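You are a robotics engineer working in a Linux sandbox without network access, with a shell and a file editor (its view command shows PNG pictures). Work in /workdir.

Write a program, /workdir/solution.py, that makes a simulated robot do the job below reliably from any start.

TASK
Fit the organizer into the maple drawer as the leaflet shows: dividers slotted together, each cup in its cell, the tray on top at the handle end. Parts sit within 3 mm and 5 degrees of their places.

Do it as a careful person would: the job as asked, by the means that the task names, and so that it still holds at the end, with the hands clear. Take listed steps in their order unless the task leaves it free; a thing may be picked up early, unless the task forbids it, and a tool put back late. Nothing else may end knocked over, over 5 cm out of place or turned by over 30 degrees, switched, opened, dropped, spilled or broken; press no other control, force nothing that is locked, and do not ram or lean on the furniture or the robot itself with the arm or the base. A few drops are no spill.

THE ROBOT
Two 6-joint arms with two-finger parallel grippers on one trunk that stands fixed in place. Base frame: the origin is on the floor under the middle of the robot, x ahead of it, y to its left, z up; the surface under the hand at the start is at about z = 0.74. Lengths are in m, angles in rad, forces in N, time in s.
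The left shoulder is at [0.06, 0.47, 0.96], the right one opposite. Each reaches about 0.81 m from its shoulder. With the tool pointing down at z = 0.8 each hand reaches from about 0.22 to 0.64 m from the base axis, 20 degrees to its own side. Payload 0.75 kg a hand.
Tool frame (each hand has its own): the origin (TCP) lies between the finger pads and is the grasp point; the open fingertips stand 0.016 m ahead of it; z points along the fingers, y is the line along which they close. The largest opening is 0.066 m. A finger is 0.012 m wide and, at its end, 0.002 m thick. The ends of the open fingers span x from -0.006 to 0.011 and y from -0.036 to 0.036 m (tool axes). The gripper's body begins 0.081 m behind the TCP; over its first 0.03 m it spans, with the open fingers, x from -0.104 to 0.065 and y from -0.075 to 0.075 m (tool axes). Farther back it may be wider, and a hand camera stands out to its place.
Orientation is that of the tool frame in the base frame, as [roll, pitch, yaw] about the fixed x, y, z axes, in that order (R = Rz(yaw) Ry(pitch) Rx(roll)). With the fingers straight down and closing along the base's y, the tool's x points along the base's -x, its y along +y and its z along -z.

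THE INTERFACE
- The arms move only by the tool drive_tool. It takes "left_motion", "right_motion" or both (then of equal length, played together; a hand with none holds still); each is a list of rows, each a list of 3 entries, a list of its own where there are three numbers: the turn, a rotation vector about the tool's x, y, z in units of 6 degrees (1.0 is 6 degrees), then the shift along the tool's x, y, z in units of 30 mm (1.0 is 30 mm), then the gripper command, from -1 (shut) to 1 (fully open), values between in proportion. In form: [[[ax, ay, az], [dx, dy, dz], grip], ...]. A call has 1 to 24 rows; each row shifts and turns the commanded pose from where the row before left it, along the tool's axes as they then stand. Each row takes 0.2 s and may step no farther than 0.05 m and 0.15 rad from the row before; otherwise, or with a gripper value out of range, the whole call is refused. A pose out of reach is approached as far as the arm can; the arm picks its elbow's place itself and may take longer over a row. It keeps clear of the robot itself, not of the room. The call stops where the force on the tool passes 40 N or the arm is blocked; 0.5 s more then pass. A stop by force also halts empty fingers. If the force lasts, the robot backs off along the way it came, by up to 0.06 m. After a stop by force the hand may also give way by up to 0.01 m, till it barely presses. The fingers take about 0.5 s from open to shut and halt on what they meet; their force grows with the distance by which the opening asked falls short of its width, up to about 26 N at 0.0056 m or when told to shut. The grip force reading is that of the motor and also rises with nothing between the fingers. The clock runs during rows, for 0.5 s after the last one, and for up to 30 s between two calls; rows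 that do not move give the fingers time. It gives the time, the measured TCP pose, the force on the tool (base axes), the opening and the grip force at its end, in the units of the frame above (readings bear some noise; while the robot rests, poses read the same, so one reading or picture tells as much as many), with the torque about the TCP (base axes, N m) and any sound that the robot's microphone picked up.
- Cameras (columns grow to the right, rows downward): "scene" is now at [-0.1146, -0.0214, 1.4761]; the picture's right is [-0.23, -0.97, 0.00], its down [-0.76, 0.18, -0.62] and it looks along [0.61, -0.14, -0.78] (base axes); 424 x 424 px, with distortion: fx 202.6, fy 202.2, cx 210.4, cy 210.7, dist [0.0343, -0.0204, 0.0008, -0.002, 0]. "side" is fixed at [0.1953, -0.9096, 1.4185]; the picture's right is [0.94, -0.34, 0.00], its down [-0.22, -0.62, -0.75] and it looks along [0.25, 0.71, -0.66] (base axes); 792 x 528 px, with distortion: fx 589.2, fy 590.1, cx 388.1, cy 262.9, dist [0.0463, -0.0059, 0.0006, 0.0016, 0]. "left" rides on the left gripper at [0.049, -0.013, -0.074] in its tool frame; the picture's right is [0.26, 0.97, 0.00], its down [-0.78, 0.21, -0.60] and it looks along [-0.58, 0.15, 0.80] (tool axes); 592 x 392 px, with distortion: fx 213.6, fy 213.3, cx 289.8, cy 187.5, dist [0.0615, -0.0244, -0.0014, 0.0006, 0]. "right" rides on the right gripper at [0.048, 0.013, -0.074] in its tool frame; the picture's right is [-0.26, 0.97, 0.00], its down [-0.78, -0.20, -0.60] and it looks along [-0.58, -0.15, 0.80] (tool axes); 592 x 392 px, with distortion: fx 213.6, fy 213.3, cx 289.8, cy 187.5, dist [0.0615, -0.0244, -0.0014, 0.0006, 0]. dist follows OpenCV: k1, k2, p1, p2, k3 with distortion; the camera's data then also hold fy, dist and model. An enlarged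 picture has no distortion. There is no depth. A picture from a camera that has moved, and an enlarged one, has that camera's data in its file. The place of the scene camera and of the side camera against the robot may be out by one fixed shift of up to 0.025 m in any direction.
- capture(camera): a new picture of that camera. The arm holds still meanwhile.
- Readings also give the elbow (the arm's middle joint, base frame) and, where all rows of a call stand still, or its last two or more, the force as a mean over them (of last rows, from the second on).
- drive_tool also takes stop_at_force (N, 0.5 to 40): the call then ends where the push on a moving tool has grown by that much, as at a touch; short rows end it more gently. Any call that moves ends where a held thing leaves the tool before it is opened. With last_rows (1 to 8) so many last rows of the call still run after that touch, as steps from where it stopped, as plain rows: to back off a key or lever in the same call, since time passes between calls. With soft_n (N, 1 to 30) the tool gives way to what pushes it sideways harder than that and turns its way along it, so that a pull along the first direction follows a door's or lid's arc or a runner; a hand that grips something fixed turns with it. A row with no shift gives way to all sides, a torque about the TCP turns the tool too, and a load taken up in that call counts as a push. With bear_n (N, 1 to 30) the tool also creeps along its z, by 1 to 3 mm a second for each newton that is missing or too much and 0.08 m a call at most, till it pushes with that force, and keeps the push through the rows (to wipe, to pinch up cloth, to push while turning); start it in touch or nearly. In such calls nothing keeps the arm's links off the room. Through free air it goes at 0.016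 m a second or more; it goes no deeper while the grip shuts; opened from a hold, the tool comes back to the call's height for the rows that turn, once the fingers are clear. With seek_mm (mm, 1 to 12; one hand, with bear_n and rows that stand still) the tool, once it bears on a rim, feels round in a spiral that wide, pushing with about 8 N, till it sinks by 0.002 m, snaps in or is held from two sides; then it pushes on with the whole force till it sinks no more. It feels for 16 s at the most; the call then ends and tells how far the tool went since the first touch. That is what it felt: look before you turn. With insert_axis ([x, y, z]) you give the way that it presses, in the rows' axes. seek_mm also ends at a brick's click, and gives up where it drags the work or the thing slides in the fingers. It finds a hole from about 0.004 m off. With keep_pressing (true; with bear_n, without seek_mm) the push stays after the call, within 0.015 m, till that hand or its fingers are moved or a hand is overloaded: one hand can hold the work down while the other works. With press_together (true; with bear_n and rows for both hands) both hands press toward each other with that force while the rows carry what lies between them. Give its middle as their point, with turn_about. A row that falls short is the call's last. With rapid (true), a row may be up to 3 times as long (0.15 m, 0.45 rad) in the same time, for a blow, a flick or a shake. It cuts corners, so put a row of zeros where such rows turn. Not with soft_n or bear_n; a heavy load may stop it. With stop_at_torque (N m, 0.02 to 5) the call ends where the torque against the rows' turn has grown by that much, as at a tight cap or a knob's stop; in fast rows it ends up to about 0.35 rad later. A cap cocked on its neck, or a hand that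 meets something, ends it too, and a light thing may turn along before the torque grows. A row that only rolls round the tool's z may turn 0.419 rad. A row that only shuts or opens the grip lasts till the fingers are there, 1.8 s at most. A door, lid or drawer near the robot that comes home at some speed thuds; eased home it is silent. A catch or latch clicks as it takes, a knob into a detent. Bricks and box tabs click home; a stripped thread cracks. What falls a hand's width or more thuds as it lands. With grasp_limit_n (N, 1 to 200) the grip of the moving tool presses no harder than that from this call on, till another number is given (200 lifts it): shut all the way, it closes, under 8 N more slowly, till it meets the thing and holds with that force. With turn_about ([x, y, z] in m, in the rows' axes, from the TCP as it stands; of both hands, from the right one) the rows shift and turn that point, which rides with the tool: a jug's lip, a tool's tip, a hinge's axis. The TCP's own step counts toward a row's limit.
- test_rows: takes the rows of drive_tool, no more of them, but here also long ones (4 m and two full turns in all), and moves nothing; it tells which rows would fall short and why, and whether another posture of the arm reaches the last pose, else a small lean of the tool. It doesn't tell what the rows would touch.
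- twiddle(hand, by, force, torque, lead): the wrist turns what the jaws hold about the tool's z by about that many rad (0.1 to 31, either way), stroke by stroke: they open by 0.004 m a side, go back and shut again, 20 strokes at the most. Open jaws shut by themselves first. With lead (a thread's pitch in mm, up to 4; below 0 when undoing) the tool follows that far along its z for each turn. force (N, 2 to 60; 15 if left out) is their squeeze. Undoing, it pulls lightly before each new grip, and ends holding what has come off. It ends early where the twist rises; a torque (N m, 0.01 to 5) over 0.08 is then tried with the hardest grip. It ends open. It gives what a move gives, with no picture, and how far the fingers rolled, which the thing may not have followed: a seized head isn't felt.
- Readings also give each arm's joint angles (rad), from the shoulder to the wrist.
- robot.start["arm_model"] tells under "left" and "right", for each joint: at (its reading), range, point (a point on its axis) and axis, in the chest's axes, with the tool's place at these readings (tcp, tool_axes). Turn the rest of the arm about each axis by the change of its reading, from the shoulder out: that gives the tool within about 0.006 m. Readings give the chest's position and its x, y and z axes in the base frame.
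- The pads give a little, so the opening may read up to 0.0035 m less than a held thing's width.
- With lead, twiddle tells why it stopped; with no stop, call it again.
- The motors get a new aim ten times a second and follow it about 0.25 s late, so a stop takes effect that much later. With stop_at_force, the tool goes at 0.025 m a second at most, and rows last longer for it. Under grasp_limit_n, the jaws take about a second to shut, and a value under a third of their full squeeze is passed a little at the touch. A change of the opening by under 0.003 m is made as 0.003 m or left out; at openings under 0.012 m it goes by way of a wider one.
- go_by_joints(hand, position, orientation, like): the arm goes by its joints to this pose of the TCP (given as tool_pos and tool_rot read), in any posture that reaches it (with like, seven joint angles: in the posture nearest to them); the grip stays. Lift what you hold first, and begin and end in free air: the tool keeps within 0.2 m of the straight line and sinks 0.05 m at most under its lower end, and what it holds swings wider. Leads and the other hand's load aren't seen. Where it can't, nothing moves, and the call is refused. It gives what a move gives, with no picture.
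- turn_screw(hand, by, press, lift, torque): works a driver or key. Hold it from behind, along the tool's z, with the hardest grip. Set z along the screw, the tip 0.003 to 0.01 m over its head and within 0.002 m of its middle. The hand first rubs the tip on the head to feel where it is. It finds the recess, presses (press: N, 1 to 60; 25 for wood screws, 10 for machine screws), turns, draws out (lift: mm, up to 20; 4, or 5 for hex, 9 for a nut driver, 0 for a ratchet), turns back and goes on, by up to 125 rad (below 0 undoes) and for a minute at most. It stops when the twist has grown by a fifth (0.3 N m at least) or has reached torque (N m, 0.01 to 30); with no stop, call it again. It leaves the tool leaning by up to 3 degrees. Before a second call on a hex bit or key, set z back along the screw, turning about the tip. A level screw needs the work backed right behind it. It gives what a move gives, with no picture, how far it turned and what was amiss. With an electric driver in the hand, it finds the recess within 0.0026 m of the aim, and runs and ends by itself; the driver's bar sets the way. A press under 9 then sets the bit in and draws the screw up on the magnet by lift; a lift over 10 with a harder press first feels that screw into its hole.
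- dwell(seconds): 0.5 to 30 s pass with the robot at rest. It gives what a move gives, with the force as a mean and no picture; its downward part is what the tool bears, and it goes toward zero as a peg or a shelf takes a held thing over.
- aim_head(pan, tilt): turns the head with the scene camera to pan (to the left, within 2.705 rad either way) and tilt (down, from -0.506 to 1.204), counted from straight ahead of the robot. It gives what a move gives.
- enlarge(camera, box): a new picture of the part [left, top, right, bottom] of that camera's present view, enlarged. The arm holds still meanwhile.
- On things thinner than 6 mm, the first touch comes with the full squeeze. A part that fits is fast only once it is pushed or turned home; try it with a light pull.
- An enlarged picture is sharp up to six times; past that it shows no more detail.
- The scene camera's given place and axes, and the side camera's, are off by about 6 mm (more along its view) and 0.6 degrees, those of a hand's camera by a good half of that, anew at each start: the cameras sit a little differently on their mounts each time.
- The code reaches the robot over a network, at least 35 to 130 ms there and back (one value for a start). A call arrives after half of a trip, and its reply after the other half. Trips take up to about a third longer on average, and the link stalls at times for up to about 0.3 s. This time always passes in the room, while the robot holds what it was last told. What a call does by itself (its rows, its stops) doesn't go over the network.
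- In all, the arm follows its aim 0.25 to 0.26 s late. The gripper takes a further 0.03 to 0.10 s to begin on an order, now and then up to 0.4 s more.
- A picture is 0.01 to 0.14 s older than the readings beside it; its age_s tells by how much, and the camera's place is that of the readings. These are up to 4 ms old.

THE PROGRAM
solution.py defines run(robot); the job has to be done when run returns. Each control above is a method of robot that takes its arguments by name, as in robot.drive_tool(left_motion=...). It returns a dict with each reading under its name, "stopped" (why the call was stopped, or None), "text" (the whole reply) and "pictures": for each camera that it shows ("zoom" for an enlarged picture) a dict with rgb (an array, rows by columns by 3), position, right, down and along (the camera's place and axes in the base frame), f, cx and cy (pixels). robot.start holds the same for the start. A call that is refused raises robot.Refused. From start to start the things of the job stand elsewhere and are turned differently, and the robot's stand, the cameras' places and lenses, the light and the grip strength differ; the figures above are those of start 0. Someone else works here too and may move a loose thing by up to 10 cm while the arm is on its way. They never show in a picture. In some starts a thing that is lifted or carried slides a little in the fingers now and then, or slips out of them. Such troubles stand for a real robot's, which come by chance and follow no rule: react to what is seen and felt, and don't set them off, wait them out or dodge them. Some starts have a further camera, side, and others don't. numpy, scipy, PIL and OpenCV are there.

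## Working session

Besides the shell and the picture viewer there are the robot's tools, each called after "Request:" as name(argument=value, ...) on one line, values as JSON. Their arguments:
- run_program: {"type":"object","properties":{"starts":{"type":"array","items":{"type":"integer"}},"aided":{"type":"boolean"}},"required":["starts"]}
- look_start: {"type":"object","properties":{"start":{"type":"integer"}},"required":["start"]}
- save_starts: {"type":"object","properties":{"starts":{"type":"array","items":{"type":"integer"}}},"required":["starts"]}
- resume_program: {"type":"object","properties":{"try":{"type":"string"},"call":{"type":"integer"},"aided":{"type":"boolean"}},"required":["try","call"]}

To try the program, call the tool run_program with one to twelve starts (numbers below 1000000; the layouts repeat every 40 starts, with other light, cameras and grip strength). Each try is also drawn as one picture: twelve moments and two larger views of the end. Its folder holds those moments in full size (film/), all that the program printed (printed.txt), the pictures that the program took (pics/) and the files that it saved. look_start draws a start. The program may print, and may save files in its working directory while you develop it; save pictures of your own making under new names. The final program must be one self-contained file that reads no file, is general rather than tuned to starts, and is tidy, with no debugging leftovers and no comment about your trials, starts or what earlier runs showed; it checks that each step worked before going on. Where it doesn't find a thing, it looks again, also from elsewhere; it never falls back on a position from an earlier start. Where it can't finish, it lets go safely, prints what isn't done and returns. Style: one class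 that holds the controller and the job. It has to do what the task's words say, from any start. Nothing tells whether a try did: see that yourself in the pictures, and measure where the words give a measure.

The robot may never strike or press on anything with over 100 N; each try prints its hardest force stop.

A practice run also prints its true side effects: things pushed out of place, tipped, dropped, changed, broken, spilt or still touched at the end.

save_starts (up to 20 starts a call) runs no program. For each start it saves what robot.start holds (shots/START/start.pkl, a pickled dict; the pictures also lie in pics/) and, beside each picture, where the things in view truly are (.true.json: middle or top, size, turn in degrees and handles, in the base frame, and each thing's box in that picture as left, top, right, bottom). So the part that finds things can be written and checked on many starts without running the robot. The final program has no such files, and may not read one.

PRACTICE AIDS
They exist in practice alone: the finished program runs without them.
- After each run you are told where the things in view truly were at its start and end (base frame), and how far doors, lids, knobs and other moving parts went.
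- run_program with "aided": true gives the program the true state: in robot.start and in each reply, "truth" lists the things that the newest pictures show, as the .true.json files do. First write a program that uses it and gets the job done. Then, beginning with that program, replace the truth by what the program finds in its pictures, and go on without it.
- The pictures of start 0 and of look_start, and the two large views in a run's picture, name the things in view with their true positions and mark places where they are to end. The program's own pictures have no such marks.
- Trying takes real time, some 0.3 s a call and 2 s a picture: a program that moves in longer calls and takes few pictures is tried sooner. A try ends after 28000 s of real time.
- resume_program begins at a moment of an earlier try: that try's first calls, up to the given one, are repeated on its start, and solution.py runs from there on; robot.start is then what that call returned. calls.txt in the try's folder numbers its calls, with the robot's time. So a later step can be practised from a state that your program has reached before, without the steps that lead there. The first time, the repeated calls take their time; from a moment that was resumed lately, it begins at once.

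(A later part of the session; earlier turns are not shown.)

```bash
cd /workdir; cat src/d_robot.py
```

```text
# ---------------------------------------------------------------- the robot at work

# A joint stops short of its aim, and droops, by about this much (rad); the second row is per metre of reach.
FRICTION = np.array([[5.0, 2.0, 7.5, 2.3, 2.0, 6.5], [0, 27.0, 0, 0, 0, 0]]) * 1e-3
DROOP = np.array([[0, 0, 6.0, 0, 0, 0], [0, 50.0, 0, 0, 0, 0]]) * 1e-3
JOINT_ERROR = np.array([0.03, 0.025, 0.035, 0.06, 0.05, 0.04])
PLAY = spread(0.4, 0.17)
EMPTY = 1.2 * MM
BACK_OFF = frame((0, 0, -0.06))
CARRY = 0.125  # heights over the table
LINER_TOP = 0.048
HAND_OVER_COST = 3.0
TRIES = 8
PARTNER = dict(zip(HANDS, HANDS[::-1]))
WATCH_FROM = {"left": (0.34, 0.32, 1.10), "right": (0.34, -0.46, 1.10)}
TABLE_MIDDLE = (0.5, -0.08, TABLE_Z)


class Fitter:
    """Estimates where everything is, drives the arms, and does the job.

    A step that doesn't work out raises RuntimeError; `work` then tries again from what it sees."""

    def __init__(self, robot):
        self.robot = robot
        start = robot.start
        self.lens = start["pictures"]
        self.kind = {"drawer": "drawer", "rack": "rack", **{name: kind for name, (kind, _) in PLAN.items()}}
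        self.grasps = {kind: make_grasps(kind) for kind, _ in PLAN.values()}
        self.chain = {hand: make_chain(start["arm_model"][hand], np.array(start["chest position"])) for hand in HANDS}
        self.angles, self.width, self.grip, self.aim, self.trim, self.doubt = {}, {}, {}, {}, {}, {}
        self.opening = dict.fromkeys(HANDS, FULL_OPENING)
        self.note(start)
        nodes = ["scene camera", *self.kind] + [hand + part for hand in HANDS for part in ("", " joints", " camera")]
        self.slot = {name: slice(6 * k, 6 * k + 6) for k, name in enumerate(nodes)}
        self.covariance = np.zeros((6 * len(nodes),) * 2)
        self.parent, self.local, self.slack, self.mount = {}, {}, {}, {}
        for hand in HANDS:
            self.slack[hand], self.trim[hand], self.doubt[hand] = np.zeros(6), np.zeros((2, 6)), np.eye(18) * 0.003 ** 2
            self.reckon_aim(hand)
            self.mount[hand] = inv(forward(self.chain[hand], self.angles[hand])) @ camera_pose(self.lens[hand])
            self.set(hand, hand + " joints", self.pose(hand + " joints"), PLAY)
            self.set(hand + " camera", hand, self.pose(hand) @ self.mount[hand], spread(2.5, 0.25))
            self.covariance[self.slot[hand + " joints"], self.slot[hand + " joints"]] = np.diag(JOINT_ERROR ** 2)
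        self.lost = {"drawer", "rack", "white cup", "blue cup", "tray"}
        for name in self.lost:
            self.set(name, None, frame(TABLE_MIDDLE), np.zeros(6))
        for name, slot in zip(PLAN, (21, 63, -63, -21)):
            self.set(name, "rack", self.pose("rack") @ flat(0, slot * MM, 6 * MM), spread([2, 0.4, 0.2], [1.2, 0.1, 0.3]))
        self.keep_out = [block((-1, 2), (-2, 2), (0, TABLE_Z - 2 * MM)), block((-1, 0.185), (-2, 2), (0, 0.84))]
        self.eyes, self.focus, self.attempt = ["scene"], TABLE_MIDDLE, 0

    # ------------------------------------------------------------ the estimate: a tree of poses

    def pose(self, name):
        if name is None:
            return np.eye(4)
        if name.endswith(" joints"):
            hand = name.split()[0]
            return forward(self.chain[hand], self.angles[hand] + self.slack[hand])
        return self.pose(self.parent[name]) @ self.local[name]

    def influence(self, name):
        """How the errors of the state move a node, as twists about the base frame's origin."""
        if name is None:
            return np.zeros((6, len(self.covariance)))
        result = self.influence(self.parent.get(name))
        if name.endswith(" joints"):
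            hand = name.split()[0]
            result[:, self.slot[name]] = screws(self.chain[hand], self.angles[hand] + self.slack[hand])
        else:
            result[:, self.slot[name]] = adjoint(self.pose(name))
        return result

    def set(self, name, parent, pose, deviations, about=None):
        """Starts a node afresh at a pose, riding on a parent."""
        self.parent[name], self.local[name] = parent, inv(self.pose(parent)) @ pose
        self.covariance[self.slot[name]] = self.covariance[:, self.slot[name]] = 0
        self.loosen(name, deviations, about)

    def loosen(self, name, deviations, about=None):
        """Allows that a node has moved, along and about the axes of the given pose or its own."""
        root = np.diag(deviations) if about is None else adjoint(inv(self.pose(name)) @ about) * deviations
        self.covariance[self.slot[name], self.slot[name]] += root @ root.T

    def correct(self, change):
        for name, slot in self.slot.items():
            if name in self.local:
                self.local[name] = self.local[name] @ nudge(np.eye(4), change[slot])
            elif name.endswith(" joints"):
                self.slack[name.split()[0]] += change[slot]

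    def estimate(self):
        return deepcopy({key: vars(self)[key] for key in ("parent", "local", "slack", "covariance")})

    def restore(self, estimate):
        vars(self).update(deepcopy(estimate))

    def forget(self, name):
        self.set(name, None, self.pose(name), np.zeros(6))
        self.lost.add(name)

    def known(self, *but):
        return [name for name in self.kind if name not in but and not {name, self.parent[name]} & self.lost]

    def riders(self, parent):
        return [name for name in PLAN if self.parent[name] == parent]

    def bodies(self, names):
        return [(SHAPES[self.kind[name]], self.pose(name)) for name in names]

    def corners(self, *names):
        return np.vstack([apply(pose, shape.corners) for shape, pose in self.bodies(names)])

    # ------------------------------------------------------------ looking

    def whole_view(self, camera):
        lens = self.lens[camera]
        return Record(pose=self.pose(camera + " camera"), f=lens["f"], centre=np.array([lens["cx"], lens["cy"]]),
                      size=np.array(lens["rgb"].shape[1::-1]))

    def shoot(self, camera, box=None):
        """A picture, or an enlarged part of one."""
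        if box is None:
            picture = self.robot.capture(camera=camera)["pictures"][camera]
        else:
            picture = self.robot.enlarge(camera=camera, box=np.round(box).astype(int).tolist())["pictures"]["zoom"]
        if camera in HANDS:
            self.angles[camera] = inverse(self.chain[camera], camera_pose(picture) @ inv(self.mount[camera]))
        return picture

    def close_ups(self, points):
        """Pictures enlarged to the given points, from every camera that faces them."""
        pictures = {}
        for camera in self.eyes:
            whole = self.whole_view(camera)
            pixels = project(whole, points)[0].clip(0, whole.size)
            if np.ptp(pixels, axis=0).min() > 4:
                half = np.clip(((np.ptp(pixels, axis=0) + 12) / whole.size).max(), 1 / 6, 1) * whole.size / 2
                middle = np.clip((pixels.min(0) + pixels.max(0)) / 2, half, whole.size - half)
                pictures[camera] = self.shoot(camera, np.r_[middle - half, middle + half])
        return pictures

    def panorama(self):
        """The whole work area, enlarged."""
        whole = self.whole_view("scene")
        middles = project(whole, [(0.5, y, TABLE_Z + 0.02) for y in (0.3, -0.08, -0.45)])[0].round().clip(64, whole.size - 64)
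        return stitch([self.shoot("scene", np.r_[middle - 64, middle + 64]) for middle in middles])

    def view(self, camera, picture):
        """The picture, seen from where the camera truly is, with the robot's own parts struck out."""
        view = make_view(picture)
        view.pose = self.pose(camera + " camera")
        ball = 0.045 * np.vstack([np.eye(3), -np.eye(3)])
        for hand in HANDS:
            pieces = [apply(self.pose(hand), piece) for piece in gripper(hand, self.width[hand])]
            if hand == camera:
                pieces = pieces[:2 * len(FINGER)]
            else:
                pieces += [(limb[:, None] + ball).reshape(-1, 3) for limb in np.split(limbs(self.chain[hand], self.angles[hand]), 2)]
            for piece in pieces:
                pixels, depth = project(view, piece)
                if (depth > 0.008).any():
                    hull = cv2.convexHull(pixels[depth > 0.008].clip(-9000, 9000).astype(np.int32))
                    cv2.fillConvexPoly(view.free, hull, 0)
                    cv2.polylines(view.free, [hull], True, 0, 1 + int(2 * MM * view.f / max(depth.max(), 0.1)))
        return view

    def measure(self, camera, view, names, reach=40):
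        """Corrects the estimate by a view. Gives the share and number of each thing's edge points, and the merit of the match."""
        shares, merit = {}, {}
        for attempt in range(3):
            view.pose, eye = self.pose(camera + " camera"), self.influence(camera + " camera")
            slope = np.vstack([adjoint(frame(-self.pose(name)[:3, 3])) @ (self.influence(name) - eye) for name in names])
            prior = slope @ self.covariance @ slope.T + 1e-10 * np.eye(len(slope))
            found = fit(view, self.bodies(names), self.bodies(self.known(*names)), prior, reach)
            if found is None:
                break
            shares.update(zip(names, zip(found.share, found.count)))
            confirmed = [name for name, share, count in zip(names, found.share, found.count) if share > CONFIRMED or count < 10]
            if len(confirmed) < len(names):
                names = confirmed
                if names:
                    continue
                break
            gain, merit = self.covariance @ slope.T, dict(zip(names, found.merit))
            self.correct(gain @ np.linalg.solve(prior, found.twist))
            if attempt < 2 and np.abs(found.twist.reshape(-1, 6) / spread(12, 1.5)).max() > 1:
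                reach = 3
                continue
            self.covariance -= gain @ np.linalg.solve(np.eye(len(slope)) + found.information @ prior, found.information) @ gain.T
            self.covariance = (self.covariance + self.covariance.T) / 2
            break
        return shares, merit

    def weigh(self, pictures, names, guesses, reach=40):
        """Tries guesses about the first of these things on pictures, and keeps the first that no later one clearly beats.

        Gives for each thing the share of its edges that the pictures show."""
        views = [(camera, self.view(camera, picture)) for camera, picture in pictures.items()]
        start, best = self.estimate(), None
        for guess in guesses:
            self.restore(start)
            guess()
            views.sort(key=lambda entry: -len(outline(entry[1], self.bodies(names[:1]), self.bodies(self.known(names[0]))).point))
            results = [self.measure(camera, view, names, reach) for camera, view in views]
            merit = sum(merits.get(name, 0) for _, merits in results for name in [names[0], *self.riders(names[0])])
            if best is None or merit > 1.05 * best.merit + 2:
                best = Record(merit=merit, results=results, estimate=self.estimate())
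        self.restore(best.estimate)
        seen = {name: np.array([(0, 2)] + [shares[name] for shares, _ in best.results if name in shares]).T for name in names}
        return {name: np.average(shares, weights=np.minimum(counts, 50)) for name, (shares, counts) in seen.items()}

    def look(self, names, guesses):
        return self.weigh(self.close_ups(self.corners(*names)), names, guesses)

    # ------------------------------------------------------------ moving

    def note(self, reply):
        for hand in HANDS:
            turn = Rotation.from_euler("xyz", reply[hand + "_tool_rot"]).as_matrix()
            self.angles[hand] = inverse(self.chain[hand], frame(reply[hand + "_tool_pos"], turn))
            self.width[hand] = reply[hand + "_grip_width"]

    def joints(self, hand, poses):
        """The joint readings at which the tool is truly at these poses."""
        return inverse(self.chain[hand], poses @ inv(self.local[hand])) - self.slack[hand]

    def command(self, hand, postures, ways):
        """The poses to command so that joints which come these ways (-1 to 1) stop in these postures."""
        points = limbs(self.chain[hand], postures)
        reach = np.linalg.norm(points[..., -1, :2] - points[..., 0, :2], axis=-1, keepdims=True)
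        droop, friction = (table[0] + reach * table[1] + trim for table, trim in zip((DROOP, FRICTION), self.trim[hand]))
        return forward(self.chain[hand], postures - droop + ways * np.maximum(friction, 0))

    def reckon_aim(self, hand):
        """Takes the commanded pose, which no reading gives, to be about where the arm rests."""
        self.aim[hand] = self.command(hand, self.angles[hand], 0)
        root = adjoint(frame(self.aim[hand][:3, 3])) * spread(6, 1)
        self.doubt[hand][:6] = self.doubt[hand][:, :6] = 0
        self.doubt[hand][:6, :6] = root @ root.T

    def learn(self, hand, goal, way, travel):
        """Corrects the reckoned aim, the droop and the friction by how far from its goal the arm has stopped."""
        doubt = self.doubt[hand]
        doubt += np.diag(np.repeat([0, 0.003, 0.0012], 6) ** 2) * (0.05 + min(travel / 0.5, 1))
        slope = np.c_[np.linalg.pinv(screws(self.chain[hand], goal)), np.eye(6), -np.diag(way)]
        noise = np.diag((0.0025 + 0.02 * (1 - np.abs(way))) ** 2)
        gain = doubt @ slope.T @ np.linalg.inv(slope @ doubt @ slope.T + noise)
        change = (gain @ (self.angles[hand] - goal)).reshape(3, 6)
        doubt -= gain @ slope @ doubt
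        self.aim[hand] = nudge(np.eye(4), change[0]) @ self.aim[hand]
        self.trim[hand] += change[1:]

    def drive(self, hand, aims):
        """Plays commanded poses as rows."""
        rows, before = [], self.angles[hand]
        for aim in aims:
            step = offset(np.eye(4), inv(self.aim[hand]) @ aim)
            count = int(max(np.linalg.norm(step[:3]) / 0.045, np.linalg.norm(step[3:]) / 0.14)) + 1
            for k in range(count):
                shift = rot(-step[3:] * k / count) @ step[:3] / count
                rows.append([(step[3:] / count / (6 * DEG)).tolist(), (shift / 0.03).tolist(), 2 * self.opening[hand] / FULL_OPENING - 1])
            self.aim[hand] = aim
        for first in range(0, len(rows), 24):
            reply = self.robot.drive_tool(**{hand + "_motion": rows[first:first + 24]})
            self.note(reply)
            trouble = reply["stopped"] or ("out of reach" in reply["text"] and "the arm fell short")
            if trouble:
                self.reckon_aim(hand)
                break
        # The part of the arm's error that the joint offsets don't explain changes as the arm moves.
        kept, slot = np.exp(-0.03 - np.abs(self.angles[hand] - before).max() / 0.3), self.slot[hand]
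        self.local[hand] = nudge(np.eye(4), kept * offset(np.eye(4), self.local[hand]))
        self.covariance[slot] *= kept
        self.covariance[:, slot] *= kept
        self.loosen(hand, PLAY * np.sqrt(1 - kept ** 2))
        for name in PLAN:
            if self.parent[name] in HANDS and self.width[self.parent[name]] < self.grip[self.parent[name]].width / 3:
                self.forget(name)
                trouble = "it slipped out of the fingers"
        if trouble:
            raise RuntimeError(trouble)

    def follow(self, hand, postures, free=True):
        """Leads the joints through postures, one to a row; learns from the result if nothing is touched."""
        steps = np.diff(np.vstack([self.angles[hand], postures]), axis=0)
        travel = np.abs(steps).max(1, keepdims=True) + 1e-9
        ways = np.clip(steps / travel * travel.sum() / 1.2e-3, -1, 1)
        aims = self.command(hand, postures, ways)
        self.drive(hand, [*aims, aims[-1], aims[-1]])
        if free:
            moved = np.abs(steps[-3:].sum(0)) > 1.2e-3
            self.learn(hand, postures[-1], ways[-1] * moved, travel.sum())
        else:
            self.loosen("drawer", spread([1.2, 1.2, 0], [0, 0, 0.3]))

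    def move(self, hand, goal, speed=0.07, free=True):
        """Takes the tool straight to a pose."""
        start = self.pose(hand)
        twist = offset(start, goal)
        count = int(max(np.linalg.norm(twist[:3]), 0.2 * np.linalg.norm(twist[3:])) / speed / 0.2) + 2
        self.follow(hand, self.joints(hand, np.array([nudge(start, twist * share) for share in eased(count)])), free)

    def steer(self, hand, goal, points, tolerance, tries=5):
        """Moves till points that ride with the tool are within a tolerance (mm, level and upright) of where the goal has them."""
        points = apply(inv(self.pose(hand)), points)
        for _ in range(tries):
            miss = (apply(goal, points) - apply(self.pose(hand), points)) / MM
            if np.linalg.norm(miss / np.repeat(tolerance, (2, 1)), axis=1).max() < 1:
                break
            self.move(hand, goal)

    def jaws(self, hand, opening):
        if opening != self.opening[hand]:
            self.opening[hand] = opening
            self.drive(hand, [self.aim[hand]] * 2)

    def obstacles(self, *but):
        return self.keep_out + self.bodies(self.known(*but))

    def cloud(self, hand):
        """Points on the gripper and on what it holds, in the tool's frame."""
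        parts = [apply(self.local[name], SHAPES[self.kind[name]].points[::8]) for name in self.riders(hand)]
        return np.vstack([gripper_points(hand, self.width[hand])[0], *parts])

    def clearance(self, hand, postures):
        """The least distance of the arm from everything else in each posture, up to 3 cm."""
        other = PARTNER[hand]
        points = apply(forward(self.chain[hand], postures + self.slack[hand]), self.cloud(hand))
        gap = distance(points, self.obstacles(*self.riders(hand))).min(-1)
        for theirs, room in ((apply(self.pose(other), self.cloud(other)), 0.0), (limbs(self.chain[other], self.angles[other]), 0.06)):
            tree = cKDTree(theirs)
            for mine, own in ((points, 0.0), (limbs(self.chain[hand], postures), 0.06)):
                gap = np.minimum(gap, tree.query(mine, distance_upper_bound=0.03 + room + own)[0].min(-1) - room - own)
        return gap

    def travel(self, hand, goal):
        """Goes to a posture by a way that keeps clear of everything."""
        start, chain, shares = self.angles[hand], self.chain[hand], np.linspace(0, 1, 25)
        ends = self.clearance(hand, np.array([start, goal]))
        need = np.minimum(0.025, np.interp(shares, [0, 0.15, 0.85, 1], [ends[0] - MM, 0.025, 0.025, ends[1] - MM]))
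        random = np.random.default_rng(0)
        middle = forward(chain, (start + goal) / 2)
        bends = [(start + goal) / 2]
        bends += [inverse(chain, nudge(middle, np.r_[-0.3 * rise, 0, rise, 0, 0, 0] + random.normal(size=6) * spread(400, 60) * rise))
                  for rise in np.linspace(0.03, 0.25, 60)]
        best = -np.inf, None
        for bend in bends:
            path = curve(start, bend, goal, shares)
            if np.isfinite(strain(chain, path[3:-3])).all():
                best = max(best, ((self.clearance(hand, path) - need).min(), bend), key=lambda entry: entry[0])
                if best[0] >= 0:
                    break
        if best[0] < -0.018:
            raise RuntimeError("no free way for the arm")
        length = np.abs(np.diff(curve(start, best[1], goal, shares), axis=0) * [1.3, 1.3, 1.3, 1, 1, 0.7]).max(1).sum()
        self.follow(hand, curve(start, best[1], goal, eased(int(length / (0.085 if self.riders(hand) else 0.11)) + 3)))

    def retire(self, hand):
        """Takes a hand away from the work, to where its camera watches the point of interest."""
        rolls = np.linspace(-1.5, 1.5, 7)
        poses = np.array([pointing(WATCH_FROM[hand], self.focus, roll) for roll in rolls]) @ frame(axes=rot([0, 0.22, 0]))
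        postures = inverse(self.chain[hand], poses)
        posture = postures[np.argmin(strain(self.chain[hand], postures) + 0.1 * rolls ** 2)]
        if np.abs(self.angles[hand] - posture).max() > 0.12:
            if self.riders(hand):
                self.lift(hand)
            elif self.pose(hand)[2, 3] < TABLE_Z + CARRY or self.clearance(hand, self.angles[hand][None])[0] < 0.02:
                self.move(hand, self.pose(hand) @ BACK_OFF)
            self.travel(hand, posture)
        if not self.riders(hand):
            self.jaws(hand, FULL_OPENING)

    def attend(self, point, hands=HANDS):
        self.focus = point
        for hand in hands:
            self.retire(hand)

    def lift(self, hand):
        """Raises what a hand holds clear of everything on the table."""
        rise = TABLE_Z + CARRY - self.corners(*self.riders(hand))[:, 2].min()
        if rise > 0.01:
            self.move(hand, lifted(self.pose(hand), rise))
```

```bash
cd /workdir; cat src/e_job.py
```

```text
    # ------------------------------------------------------------ finding the things

    def sightings(self, name, view):
        """Bunches of poses at which a lost thing may be, the likeliest first, each with whether it has fallen."""
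        kind, last = self.kind[name], self.pose(name)
        group = [(shape, inv(last) @ pose) for shape, pose in self.bodies([name, *self.riders(name)])]
        handled = name in PLAN and not np.allclose(last, frame(TABLE_MIDDLE))
        if handled and np.linalg.norm(self.miss(name)[:2]) < 0.05:
            yield [self.nearest_place(name)], False
        for fallen in (False, True) if handled or name in PLAN and self.attempt else (False,):
            above = overhead(view, self.bodies(self.known(*STANDS) if fallen else self.known()), SHAPES[kind].material[0])
            area, found = STANDS.get(kind, WORK_AREA), []
            if handled:
                area = (last[:2, 3:] + np.array([-0.085, 0.085]) * (self.attempt + 1)).clip(area[:, :1], area[:, 1:])
            for attitude in attitudes(kind, fallen):
                turns = np.arange(0, 360 / (1 if fallen else SYMMETRY[kind]), 10 if "cup" in name else 3) * DEG
                placed = [(shape, attitude @ pose) for shape, pose in group]
                found += [(score, pose @ attitude) for score, pose in scan(above, placed, area, turns)]
            for poses in spots(found):
                yield poses, fallen

    def locate(self, name, view):
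        """Searches a view for a lost thing, and takes the likeliest places under a closer look with every camera."""
        names, shape, best = [name, *self.riders(name)], SHAPES[self.kind[name]], (FOUND, None)
        for poses, fallen in self.sightings(name, view):
            self.attend(poses[0][:3, 3])
            before, guesses, points = self.estimate(), [], []
            for pose, rise in product(poses, (0.0, 0.05) if fallen else (0.0,)):
                ray = view.pose[:3, 3] - pose[:3, 3]
                pose = frame(ray * rise / ray[2]) @ pose
                middle = apply(pose, shape.corners).mean(0)
                doubt = spread([5, 5, 25 if fallen else 5], 12 if fallen else 6), pointing(middle, middle - ray)
                guesses.append(partial(self.set, name, None, pose, *([spread([25, 25, 0.3], [0.05, 0.05, 3])] if name in STANDS else doubt)))
                points.append(apply(pose @ inv(self.pose(name)), self.corners(*names)))
            share = self.weigh(self.close_ups(np.vstack(points)), names, guesses, 40 if fallen else 14)[name]
            if self.corners(name)[:, 2].min() > TABLE_Z - 6 * MM:
                if share > (FOUND if name in STANDS else SURE):
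                    self.lost.remove(name)
                    return
                best = max(best, (share, self.pose(name)), key=lambda entry: entry[0])
            self.restore(before)
        if best[1] is not None:
            self.set(name, None, best[1], spread(3, 3))
            self.lost.remove(name)

    def survey(self, *wanted):
        """Looks for the lost things; for the wanted ones also with the hands' cameras."""
        for camera in self.eyes:
            if self.lost & set(wanted):
                self.attend(np.mean([self.pose(name)[:3, 3] for name in self.lost & set(wanted)], 0))
                view = self.view(camera, self.panorama() if camera == "scene" else self.shoot(camera))
                for name in self.kind:
                    if name in self.lost and (name in wanted or camera == "scene" and len(self.eyes) > 1):
                        self.locate(name, view)
        if self.lost & set(wanted):
            raise RuntimeError("no sight of the " + " or the ".join(self.lost & set(wanted)))

    def calibrate(self, hand):
        """Looks at the drawer from several postures, which shows the errors of the joints and of the camera."""
        side, centre = 1 if hand == "left" else -1, self.pose("drawer")[:3, 3]
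        stay = partial(self.loosen, "drawer", np.zeros(6))
        self.attend(centre)
        shares = [self.weigh({hand: self.shoot(hand)}, ["drawer"], [stay])["drawer"]]
        for x, y, z, roll in ((0.34, 0.28, 1.04, 1.7), (0.50, 0.22, 1.04, 0.0), (0.45, 0.04, 1.0, 0.9), (0.32, 0.05, 1.0, -2.0)):
            posture = self.joints(hand, pointing((x, side * y - 0.06, z), centre))
            posture[5] = -side * roll
            if np.isfinite(strain(self.chain[hand], posture)):
                self.travel(hand, posture)
                shares.append(self.weigh({hand: self.shoot(hand)}, ["drawer"], [stay])["drawer"])
        self.retire(hand)
        if sorted(shares)[1] < FOUND:
            self.forget("drawer")
            raise RuntimeError("the hand's camera doesn't see the drawer where it should")
        self.eyes.append(hand)

    def prepare(self):
        """Finds the drawer, and sets the cameras right by it."""
        if self.eyes == ["scene"]:
            self.robot.aim_head(pan=-0.12 + 0.2 * np.sin(2 * self.attempt), tilt=0.85)
            self.set("scene camera", None, camera_pose(self.shoot("scene")), spread(15, 0.5))
        self.survey("drawer")
        if self.eyes == ["scene"]:
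            behind = self.corners("drawer")
            self.keep_out[2:] = [block((behind[:, 0].max() + 0.07, 2), behind[:, 1].mean() + np.array([-0.3, 0.3]), (0, 1.02))]
        for hand in HANDS:
            if hand not in self.eyes:
                self.calibrate(hand)

    # ------------------------------------------------------------ planning

    def rate(self, name, hand, pose, grasps, spare=0.0):
        """What each grasp would cost this hand with the part at this pose."""
        tools = pose @ grasps.pose
        stops = np.array([tools, tools @ BACK_OFF, lifted(tools, TABLE_Z + CARRY - pose[2, 3])])
        cost = strain(self.chain[hand], self.joints(hand, stops)).mean(0)
        for opening in set(grasps.opening):
            chosen = np.isfinite(cost) & (grasps.opening == opening)
            points, room = gripper_points(hand, opening)
            gap = (distance(apply(tools[chosen], points), self.obstacles(name), 0.014) - room).min(1) + spare
            cost[chosen] += np.where(gap > 0, (np.maximum(6 * MM - gap, 0) / (4 * MM)) ** 2, np.inf)
        return cost

    def puts(self, name, hand, grasps, spare=0.0):
        """For each grasp, the cost of the best way to put the part in, and the pose at which it is let go."""
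        kind, place = PLAN[name]
        places = alike(kind, place)
        costs = [self.rate(name, hand, self.pose("drawer") @ place, grasps, spare) for place in places]
        if kind != "tray" and np.min(costs) > 4:
            # Where the hand can't go all the way, the part is let slide down the rest.
            places += [lifted(place, 0.022) for place in places]
            costs += [self.rate(name, hand, self.pose("drawer") @ place, grasps, spare) + 8 for place in places[len(costs):]]
        return np.min(costs, 0) + grasps.cost, np.array(places)[np.argmin(costs, 0)]

    def meeting(self, name, holds):
        """The easiest pose in the air at which both hands can hold the part ({hand: tool in the part's frame})."""
        left, right = (apply(holds[hand] @ inv(self.chain[hand].tool), self.chain[hand].points[4]) for hand in HANDS)
        across = Rotation.align_vectors([[0, 1, 0]], [left - right])[0].as_matrix()
        turns = Rotation.from_euler("yxz", list(product(range(0, 360, 15), (-20, 0, 20), (-40, -20, 0, 20, 40))), degrees=True)
        poses = np.array([frame(-turn @ (left + right) / 2, turn) for turn in turns.as_matrix() @ across])
        places = np.array([frame(place) for place in product((0.3, 0.38), (-0.08, 0, 0.08), (1.05, 1.12, 1.19))])
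        poses = (places[:, None] @ poses).reshape(-1, 4, 4)
        corners = apply(poses, SHAPES[self.kind[name]].corners)
        poses = poses[(corners[..., 2].min(1) > TABLE_Z + CARRY + 0.03) & (np.abs(corners[..., 0] - 0.4).max(1) < 0.18)]
        cost = 5 * (poses[:, 2, 3] - TABLE_Z - CARRY)
        for hand, hold in holds.items():
            cost += strain(self.chain[hand], self.joints(hand, np.array([poses @ hold, poses @ hold @ BACK_OFF]))).mean(0)
            cost += 1 + (poses @ hold)[:, 2, 2]
        return (cost.min(), poses[cost.argmin()]) if len(cost) else (np.inf, None)

    def exchange(self, name, giver, firsts, first_costs, second_costs, best):
        """The cheapest hand-over from one of the giver's grasps to one of the other hand's, if it beats the best plan so far."""
        hand, seconds = PARTNER[giver], self.grasps[self.kind[name]]
        order = np.argsort(first_costs)[:400]
        clouds = np.array([apply(firsts.pose[j], gripper_points(giver, firsts.opening[j])[0][::3]) for j in order])
        pairs = []
        for k in np.argsort(second_costs)[:1000 if len(order) == 1 else 60]:
            if second_costs[k] + first_costs.min() + HAND_OVER_COST < best.cost:
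                tree = cKDTree(apply(seconds.pose[k], gripper_points(hand, seconds.opening[k])[0]))
                gap = tree.query(clouds, distance_upper_bound=0.05)[0].min(1)
                cost = second_costs[k] + first_costs[order] + np.where(gap > 0.02, (np.maximum(0.04 - gap, 0) / 0.015) ** 2, np.inf)
                pairs += [(cost[j] + HAND_OVER_COST, order[j], k) for j in np.argsort(cost)[:3]]
        for cost, j, k in sorted(pairs)[:12]:
            if cost < best.cost:
                more, pose = self.meeting(name, {giver: firsts.pose[j], hand: seconds.pose[k]})
                if cost + 0.5 * more < best.cost:
                    best = Record(cost=cost + 0.5 * more, hand=giver, grasp=pick(firsts, j), second=pick(seconds, k), meeting=pose)
        return best

    def plan(self, name):
        """Chooses the hand and grasp that take a part to its place, with a hand-over on the way if that is better."""
        grasps, holder = self.grasps[self.kind[name]], self.parent[name]
        if holder in HANDS:
            starts = {holder: (self.holding(holder), np.zeros(1), 2 * MM)}
        else:
            # Each new attempt favours other grasps.
            whim = np.random.default_rng(self.attempt).exponential(2 * self.attempt, len(grasps.cost))
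            starts = {hand: (grasps, self.rate(name, hand, self.pose(name), grasps) + whim, 0.0) for hand in HANDS}
        best, puts = Record(cost=np.inf), {}
        for hand, (own, picks, spare) in starts.items():
            puts[hand], places = self.puts(name, hand, own, spare)
            k = np.argmin(picks + puts[hand])
            if picks[k] + puts[hand][k] < best.cost:
                best = Record(cost=picks[k] + puts[hand][k], hand=hand, grasp=pick(own, k), place=places[k], meeting=None)
        for giver, (own, picks, _) in starts.items():
            if picks.min() + HAND_OVER_COST + 2 * (giver == holder) < best.cost:
                costs = puts[PARTNER[giver]] if PARTNER[giver] in puts else self.puts(name, PARTNER[giver], grasps)[0]
                # A grasp that can't put the part in may still serve to hand it back.
                costs = np.minimum(costs, 40 + grasps.cost)
                best = self.exchange(name, giver, own, picks + 0.5 * own.cost + 2 * (giver == holder), costs, best)
        if not np.isfinite(best.cost):
            if holder in HANDS:
                self.set_down(name)
            if self.parent[name] is None:
                self.forget(name)
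            raise RuntimeError("no way to carry it")
        return best

    # ------------------------------------------------------------ handling

    def holding(self, hand):
        """The grasp that a hand has, as it truly turned out."""
        hold = inv(self.local[self.riders(hand)[0]])
        return Record(pose=hold[None], opening=np.array([self.grip[hand].opening]), cost=np.zeros(1))

    def slip(self, name, doubt, slide=0.0, swing=0.0):
        """Supposes that a part has slid along its length and swung between the fingers, give or take `doubt` (mm)."""
        pads = self.pose(self.parent[name]) @ frame(FINGERTIP / 2)
        pose = pads @ frame(axes=rot([0, swing, 0])) @ inv(pads) @ self.pose(name) @ frame(np.eye(3)[int(name == "tray")] * slide)
        self.local[name] = inv(self.pose(self.parent[name])) @ pose
        self.loosen(name, doubt * spread([1, 0.1, 1], [0.25, 1.2, 0.15]), pads)

    def confirm(self, name):
        """Makes sure that a part is still where it is taken to be, or else follows it. Gives how far it has moved."""
        parent, before = self.parent[name], self.pose(name)
        if parent in HANDS:
            self.watch(name)
        else:
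            names = [parent, *self.riders(parent)] if parent else [name]
            shares = self.look(names, [partial(self.loosen, names[0], spread([shift, shift, 0], [0, 0, shift / 2])) for shift in (0.3, 15)])
            self.require(shares, {name: FAINT, names[0]: CONFIRMED})
        return offset(before, self.pose(name))

    def require(self, shares, least):
        """Gives up a thing of which the pictures show too little."""
        for name in sorted(least, key=least.get, reverse=True):
            if shares[name] < least[name]:
                self.forget(name)
                raise RuntimeError(f"the {name} isn't where it was")

    def grasp(self, name, hand, grasp):
        """Closes a hand on a part, wherever that is."""
        self.jaws(hand, grasp.opening)
        self.travel(hand, self.joints(hand, self.pose(name) @ grasp.pose @ BACK_OFF))
        for back, tolerance in ((0.03, (2, 4)), (0.0, (1.3, 2.5)), (0.0, (2, 4))):
            if np.linalg.norm(self.confirm(name) / spread(12, 10)) > 1:
                raise RuntimeError("it has moved")
            self.steer(hand, self.pose(name) @ grasp.pose @ frame((0, 0, -back)), apply(self.pose(hand), FINGERTIP[None]), tolerance, 3)
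        self.jaws(hand, 0.0)
        if self.width[hand] < EMPTY or abs(self.width[hand] - grasp.width) > 4 * MM:
            self.jaws(hand, grasp.opening)
            raise RuntimeError("the fingers didn't close on it")
        # The fingers bring the part to their middle and square it up.
        seen = offset(np.eye(4), inv(self.pose(hand)) @ self.pose(name) @ grasp.pose) * [1, 0, 1, 0, 1, 0]
        pose = self.pose(hand) @ nudge(np.eye(4), seen) @ inv(grasp.pose)
        self.set(name, hand, pose, spread([1, 0.5, 1], [1.8, 1.5, 1]), self.pose(hand) @ frame(FINGERTIP))
        self.grip[hand] = grasp

    def hand_over(self, name, plan):
        giver = plan.hand
        self.travel(giver, self.joints(giver, plan.meeting @ inv(self.local[name])))
        self.watch(name)
        self.grasp(name, PARTNER[giver], plan.second)
        self.jaws(giver, self.grip[giver].opening)
        self.retire(giver)

    def watch(self, name, *others):
        """Measures how a part lies in the hand."""
        names = [name, *others]
        pictures = self.close_ups(self.corners(*names))
        shares = self.weigh(pictures, names, [partial(self.slip, name, doubt) for doubt in (1.5, 10)])
        if min(shares.values()) < CONFIRMED:
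            before = self.estimate()
            self.loosen("drawer", spread([8, 8, 0], [0, 0, 2]))
            guesses = [partial(self.slip, name, 8, slide, swing) for slide in (0, -0.03, 0.03) for swing in (0, -0.4, 0.4, -0.8, 0.8)]
            wide = self.weigh(pictures, names, guesses)
            if min(wide.values()) > FOUND:
                return
            self.restore(before)
        self.require(shares, dict.fromkeys(others, CONFIRMED))
        if shares[name] < FAINT:
            raise RuntimeError("it isn't seen in the hand")

    def foot(self, name):
        """The height in the drawer of the highest corner of a part's underside."""
        return apply(inv(self.pose("drawer")), self.corners(name)[::2])[:, 2].max()

    def tool(self, name, place, height, twist=np.zeros(6)):
        """The tool's pose that has a held part over its place at this height, nudged by a twist in the drawer's axes."""
        return self.pose("drawer") @ nudge(lifted(place, height - place[2, 3]), twist) @ inv(self.local[name])

    def enter(self, name, place, height):
        """Takes a part that just fits between two walls past their tops: one end first, and that against its wall."""
        hand, ends = self.parent[name], SHAPES[self.kind[name]].corners.max()
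        lead = np.array([-1.0, 0, 0] if self.kind[name] == "long" else [0, 1.0, 0])
        pitch = np.cross(UP, lead) * 0.008 / ends
        self.steer(hand, self.tool(name, place, 0.088, np.r_[-0.005 * lead, pitch]), self.corners(name), (2, 3), 3)
        self.move(hand, self.tool(name, place, 0.069, np.r_[-0.005 * lead, pitch]))
        for level, shift, tilt in ((0.069, 0.003, 1), (height, 0.003, 0), (height, 0, 0)):
            self.move(hand, self.tool(name, place, level, np.r_[shift * lead, tilt * pitch]), 0.04, free=False)

    def put(self, name, place):
        """Lowers a held part into its place. Where it catches on the walls or the liner, it is raised and aimed anew."""
        hand, cup = self.parent[name], "cup" in name
        heights = [height for height in (CARRY, LINER_TOP + 0.009, LINER_TOP - 0.012) if height > place[2, 3]]
        self.attend(apply(self.pose("drawer"), place[:3, 3] + 0.06 * UP), [PARTNER[hand]])
        self.travel(hand, self.joints(hand, self.tool(name, place, CARRY)))
        self.watch(name, "drawer")
        stage, misses = 0, 0
        while stage < len(heights) - 1:
            aside = np.r_[place[:3, 1], 0, 0, 0] * (0, 0, 1.5 * MM, -1.5 * MM)[misses]
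            if stage or cup:
                self.steer(hand, self.tool(name, place, heights[stage], aside), self.corners(name), (1.2 if cup else 0.9, 3), 6)
                self.move(hand, self.tool(name, place, heights[stage + 1], aside), 0.04, free=not stage)
            else:
                self.enter(name, place, heights[1])
            self.watch(name, "drawer")
            if self.foot(name) < heights[stage + 1] + 0.008:
                stage += 1
                continue
            misses += 1
            if misses > 3:
                raise RuntimeError("it keeps catching")
            self.move(hand, self.tool(name, place, heights[stage]), free=False)
            self.watch(name, "drawer")
        with suppress(RuntimeError):
            self.lower(name, place)
        if self.parent[name] == hand:
            self.let_go(name, "drawer")

    def lower(self, name, place):
        """Sets a part that has entered its place down, step by step; where it binds, it goes no further."""
        hand, divider = self.parent[name], self.kind[name] in DIVIDERS
        for height in place[2, 3] + np.array([20, 10, 0] if divider else [5, -2]) * MM:
            if height < self.foot(name) - 2 * MM:
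                self.move(hand, self.tool(name, place, height), 0.03, free=False)
                self.watch(name, "drawer")
                if self.foot(name) > height + 5 * MM:
                    break
            if height > place[2, 3] and not divider:
                self.steer(hand, self.tool(name, place, height), self.corners(name), (0.9, 2), 5)

    def let_go(self, name, parent):
        hand = self.parent[name]
        self.set(name, parent, self.pose(name), spread(1.5, 1.5))
        self.jaws(hand, self.grip[hand].opening)
        self.retire(hand)

    def press(self, name):
        """Presses a divider that sticks in its slots down at its higher end."""
        pose = self.pose(name)
        touches = make_touches(self.kind[name], np.sign(pose[2, 0]))
        costs = {hand: self.rate(name, hand, pose, touches) + touches.cost for hand in HANDS}
        hand = min(HANDS, key=lambda hand: costs[hand].min())
        if not np.isfinite(costs[hand].min()):
            raise RuntimeError("no way to press it down")
        goal, depth = pose @ touches.pose[costs[hand].argmin()], self.foot(name) - PLAN[name][1][2, 3]
        self.jaws(hand, 0.0)
        self.travel(hand, self.joints(hand, lifted(goal, 0.05)))
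        self.steer(hand, lifted(goal, 0.008), apply(self.pose(hand), FINGERTIP[None]), (1, 3))
        self.move(hand, lifted(goal, -depth - 0.012), 0.02, free=False)
        self.move(hand, lifted(goal, 0.03))
        self.retire(hand)

    def set_down(self, name):
        """Stands a held part on the nearest free spot of the table."""
        hand, shape = self.parent[name], SHAPES[self.kind[name]]
        self.lift(hand)
        places = [flat(x, y, TABLE_Z + 3 * MM, yaw * np.pi / 4) for x in (0.38, 0.46, 0.54) for y in np.arange(-0.6, 0.5, 0.05) for yaw in range(8)]
        for place in sorted(places, key=lambda place: np.linalg.norm(offset(self.pose(name), place) / spread(100, 60))):
            free = distance(apply(place, shape.points[::8]) + 0.03 * UP, self.obstacles(name)).min() > 0.02
            if free and self.rate(name, hand, place, self.holding(hand))[0] < 6:
                self.travel(hand, self.joints(hand, lifted(place, CARRY) @ inv(self.local[name])))
                self.move(hand, place @ inv(self.local[name]), 0.05, free=False)
                self.let_go(name, None)
                return

    # ------------------------------------------------------------ the job

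    def nearest_place(self, name):
        """Of the poses in which a part looks right, the one that it is nearest to."""
        places = self.pose("drawer") @ alike(*PLAN[name])
        return min(places, key=lambda place: np.linalg.norm(offset(place, self.pose(name))[3:]))

    def miss(self, name):
        return offset(self.nearest_place(name), self.pose(name))

    def over_place(self, name):
        """Whether a part is in the drawer and true to its place, height apart. A divider's slots see to the last millimetres."""
        miss = self.miss(name)
        return (self.parent[name] == "drawer" and abs(miss[5]) < 4 * DEG
                and np.linalg.norm(miss[:2]) < (7 if self.kind[name] in DIVIDERS else 2.7) * MM)

    def seated(self, name):
        return self.over_place(name) and self.foot(name) < PLAN[name][1][2, 3] + 3 * MM

    def stuck(self, name):
        """Whether a divider is in its slots, but not down."""
        return self.kind[name] in DIVIDERS and self.over_place(name) and self.foot(name) < LINER_TOP - 3 * MM

    def inspect(self, *names):
        """Measures with every camera how parts sit in the drawer."""
        self.attend(self.corners(*names).mean(0))
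        pictures = self.close_ups(self.corners("drawer"))
        for name in names:
            place = self.nearest_place(name)
            play = spread([0.4, 0.4, 1.5], [1, 0.5, 0.15]) if self.kind[name] in DIVIDERS else spread([2.5, 2.5, 1], [1, 1, 2.5])
            guesses = [partial(self.set, name, "drawer", place, play), partial(self.loosen, name, play),
                       partial(self.set, name, "drawer", lifted(place, 0.015), play + spread([3, 3, 12], 4))]
            self.require(self.weigh(pictures, [name, "drawer"], guesses), {"drawer": CONFIRMED, name: CONFIRMED})

    def install(self, name):
        """Takes a part from wherever it is to its place."""
        self.survey("drawer", name, self.parent[name])
        if self.parent[name] is None and np.linalg.norm(self.miss(name)[:2]) < 0.01:
            self.set(name, "drawer", self.pose(name), spread(1, 1))
        elif self.stuck(name):
            self.press(name)
        else:
            if self.parent[name] not in HANDS:
                self.attend(self.pose(name)[:3, 3])
                self.confirm(name)
                plan = self.plan(name)
                self.grasp(name, plan.hand, plan.grasp)
            for _ in range(4):
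                self.lift(self.parent[name])
                plan = self.plan(name)
                if plan.meeting is None:
                    self.put(name, plan.place)
                    break
                self.hand_over(name, plan)
        if self.parent[name] == "drawer":
            self.inspect(name)

    def undone(self):
        return [name for name in PLAN if not self.seated(name)]

    def work(self):
        tries, checked = Counter(), False
        while not checked:
            name = "drawer" if len(self.eyes) < 3 else next(iter(self.undone()), "last look")
            self.attempt = tries[name]
            tries[name] += 1
            if self.attempt == TRIES:
                break
            try:
                if name == "drawer":
                    self.prepare()
                elif name in PLAN:
                    self.install(name)
                else:
                    self.survey("drawer")
                    self.inspect(*list(PLAN)[2:])  # the long dividers lie locked under the others
                    checked = not self.undone()
            except (RuntimeError, self.robot.Refused) as trouble:
                print(f"{name}: {trouble}")
                for hand in HANDS:
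                    with suppress(RuntimeError):
                        if not self.riders(hand):
                            self.retire(hand)
        for hand in HANDS:
            with suppress(RuntimeError):
                for name in self.riders(hand):
                    self.set_down(name)
                self.retire(hand)
        print("Not done: " + ", ".join(self.undone()) if self.undone() else "Every part is in its place.")


def run(robot):
    Fitter(robot).work()
```

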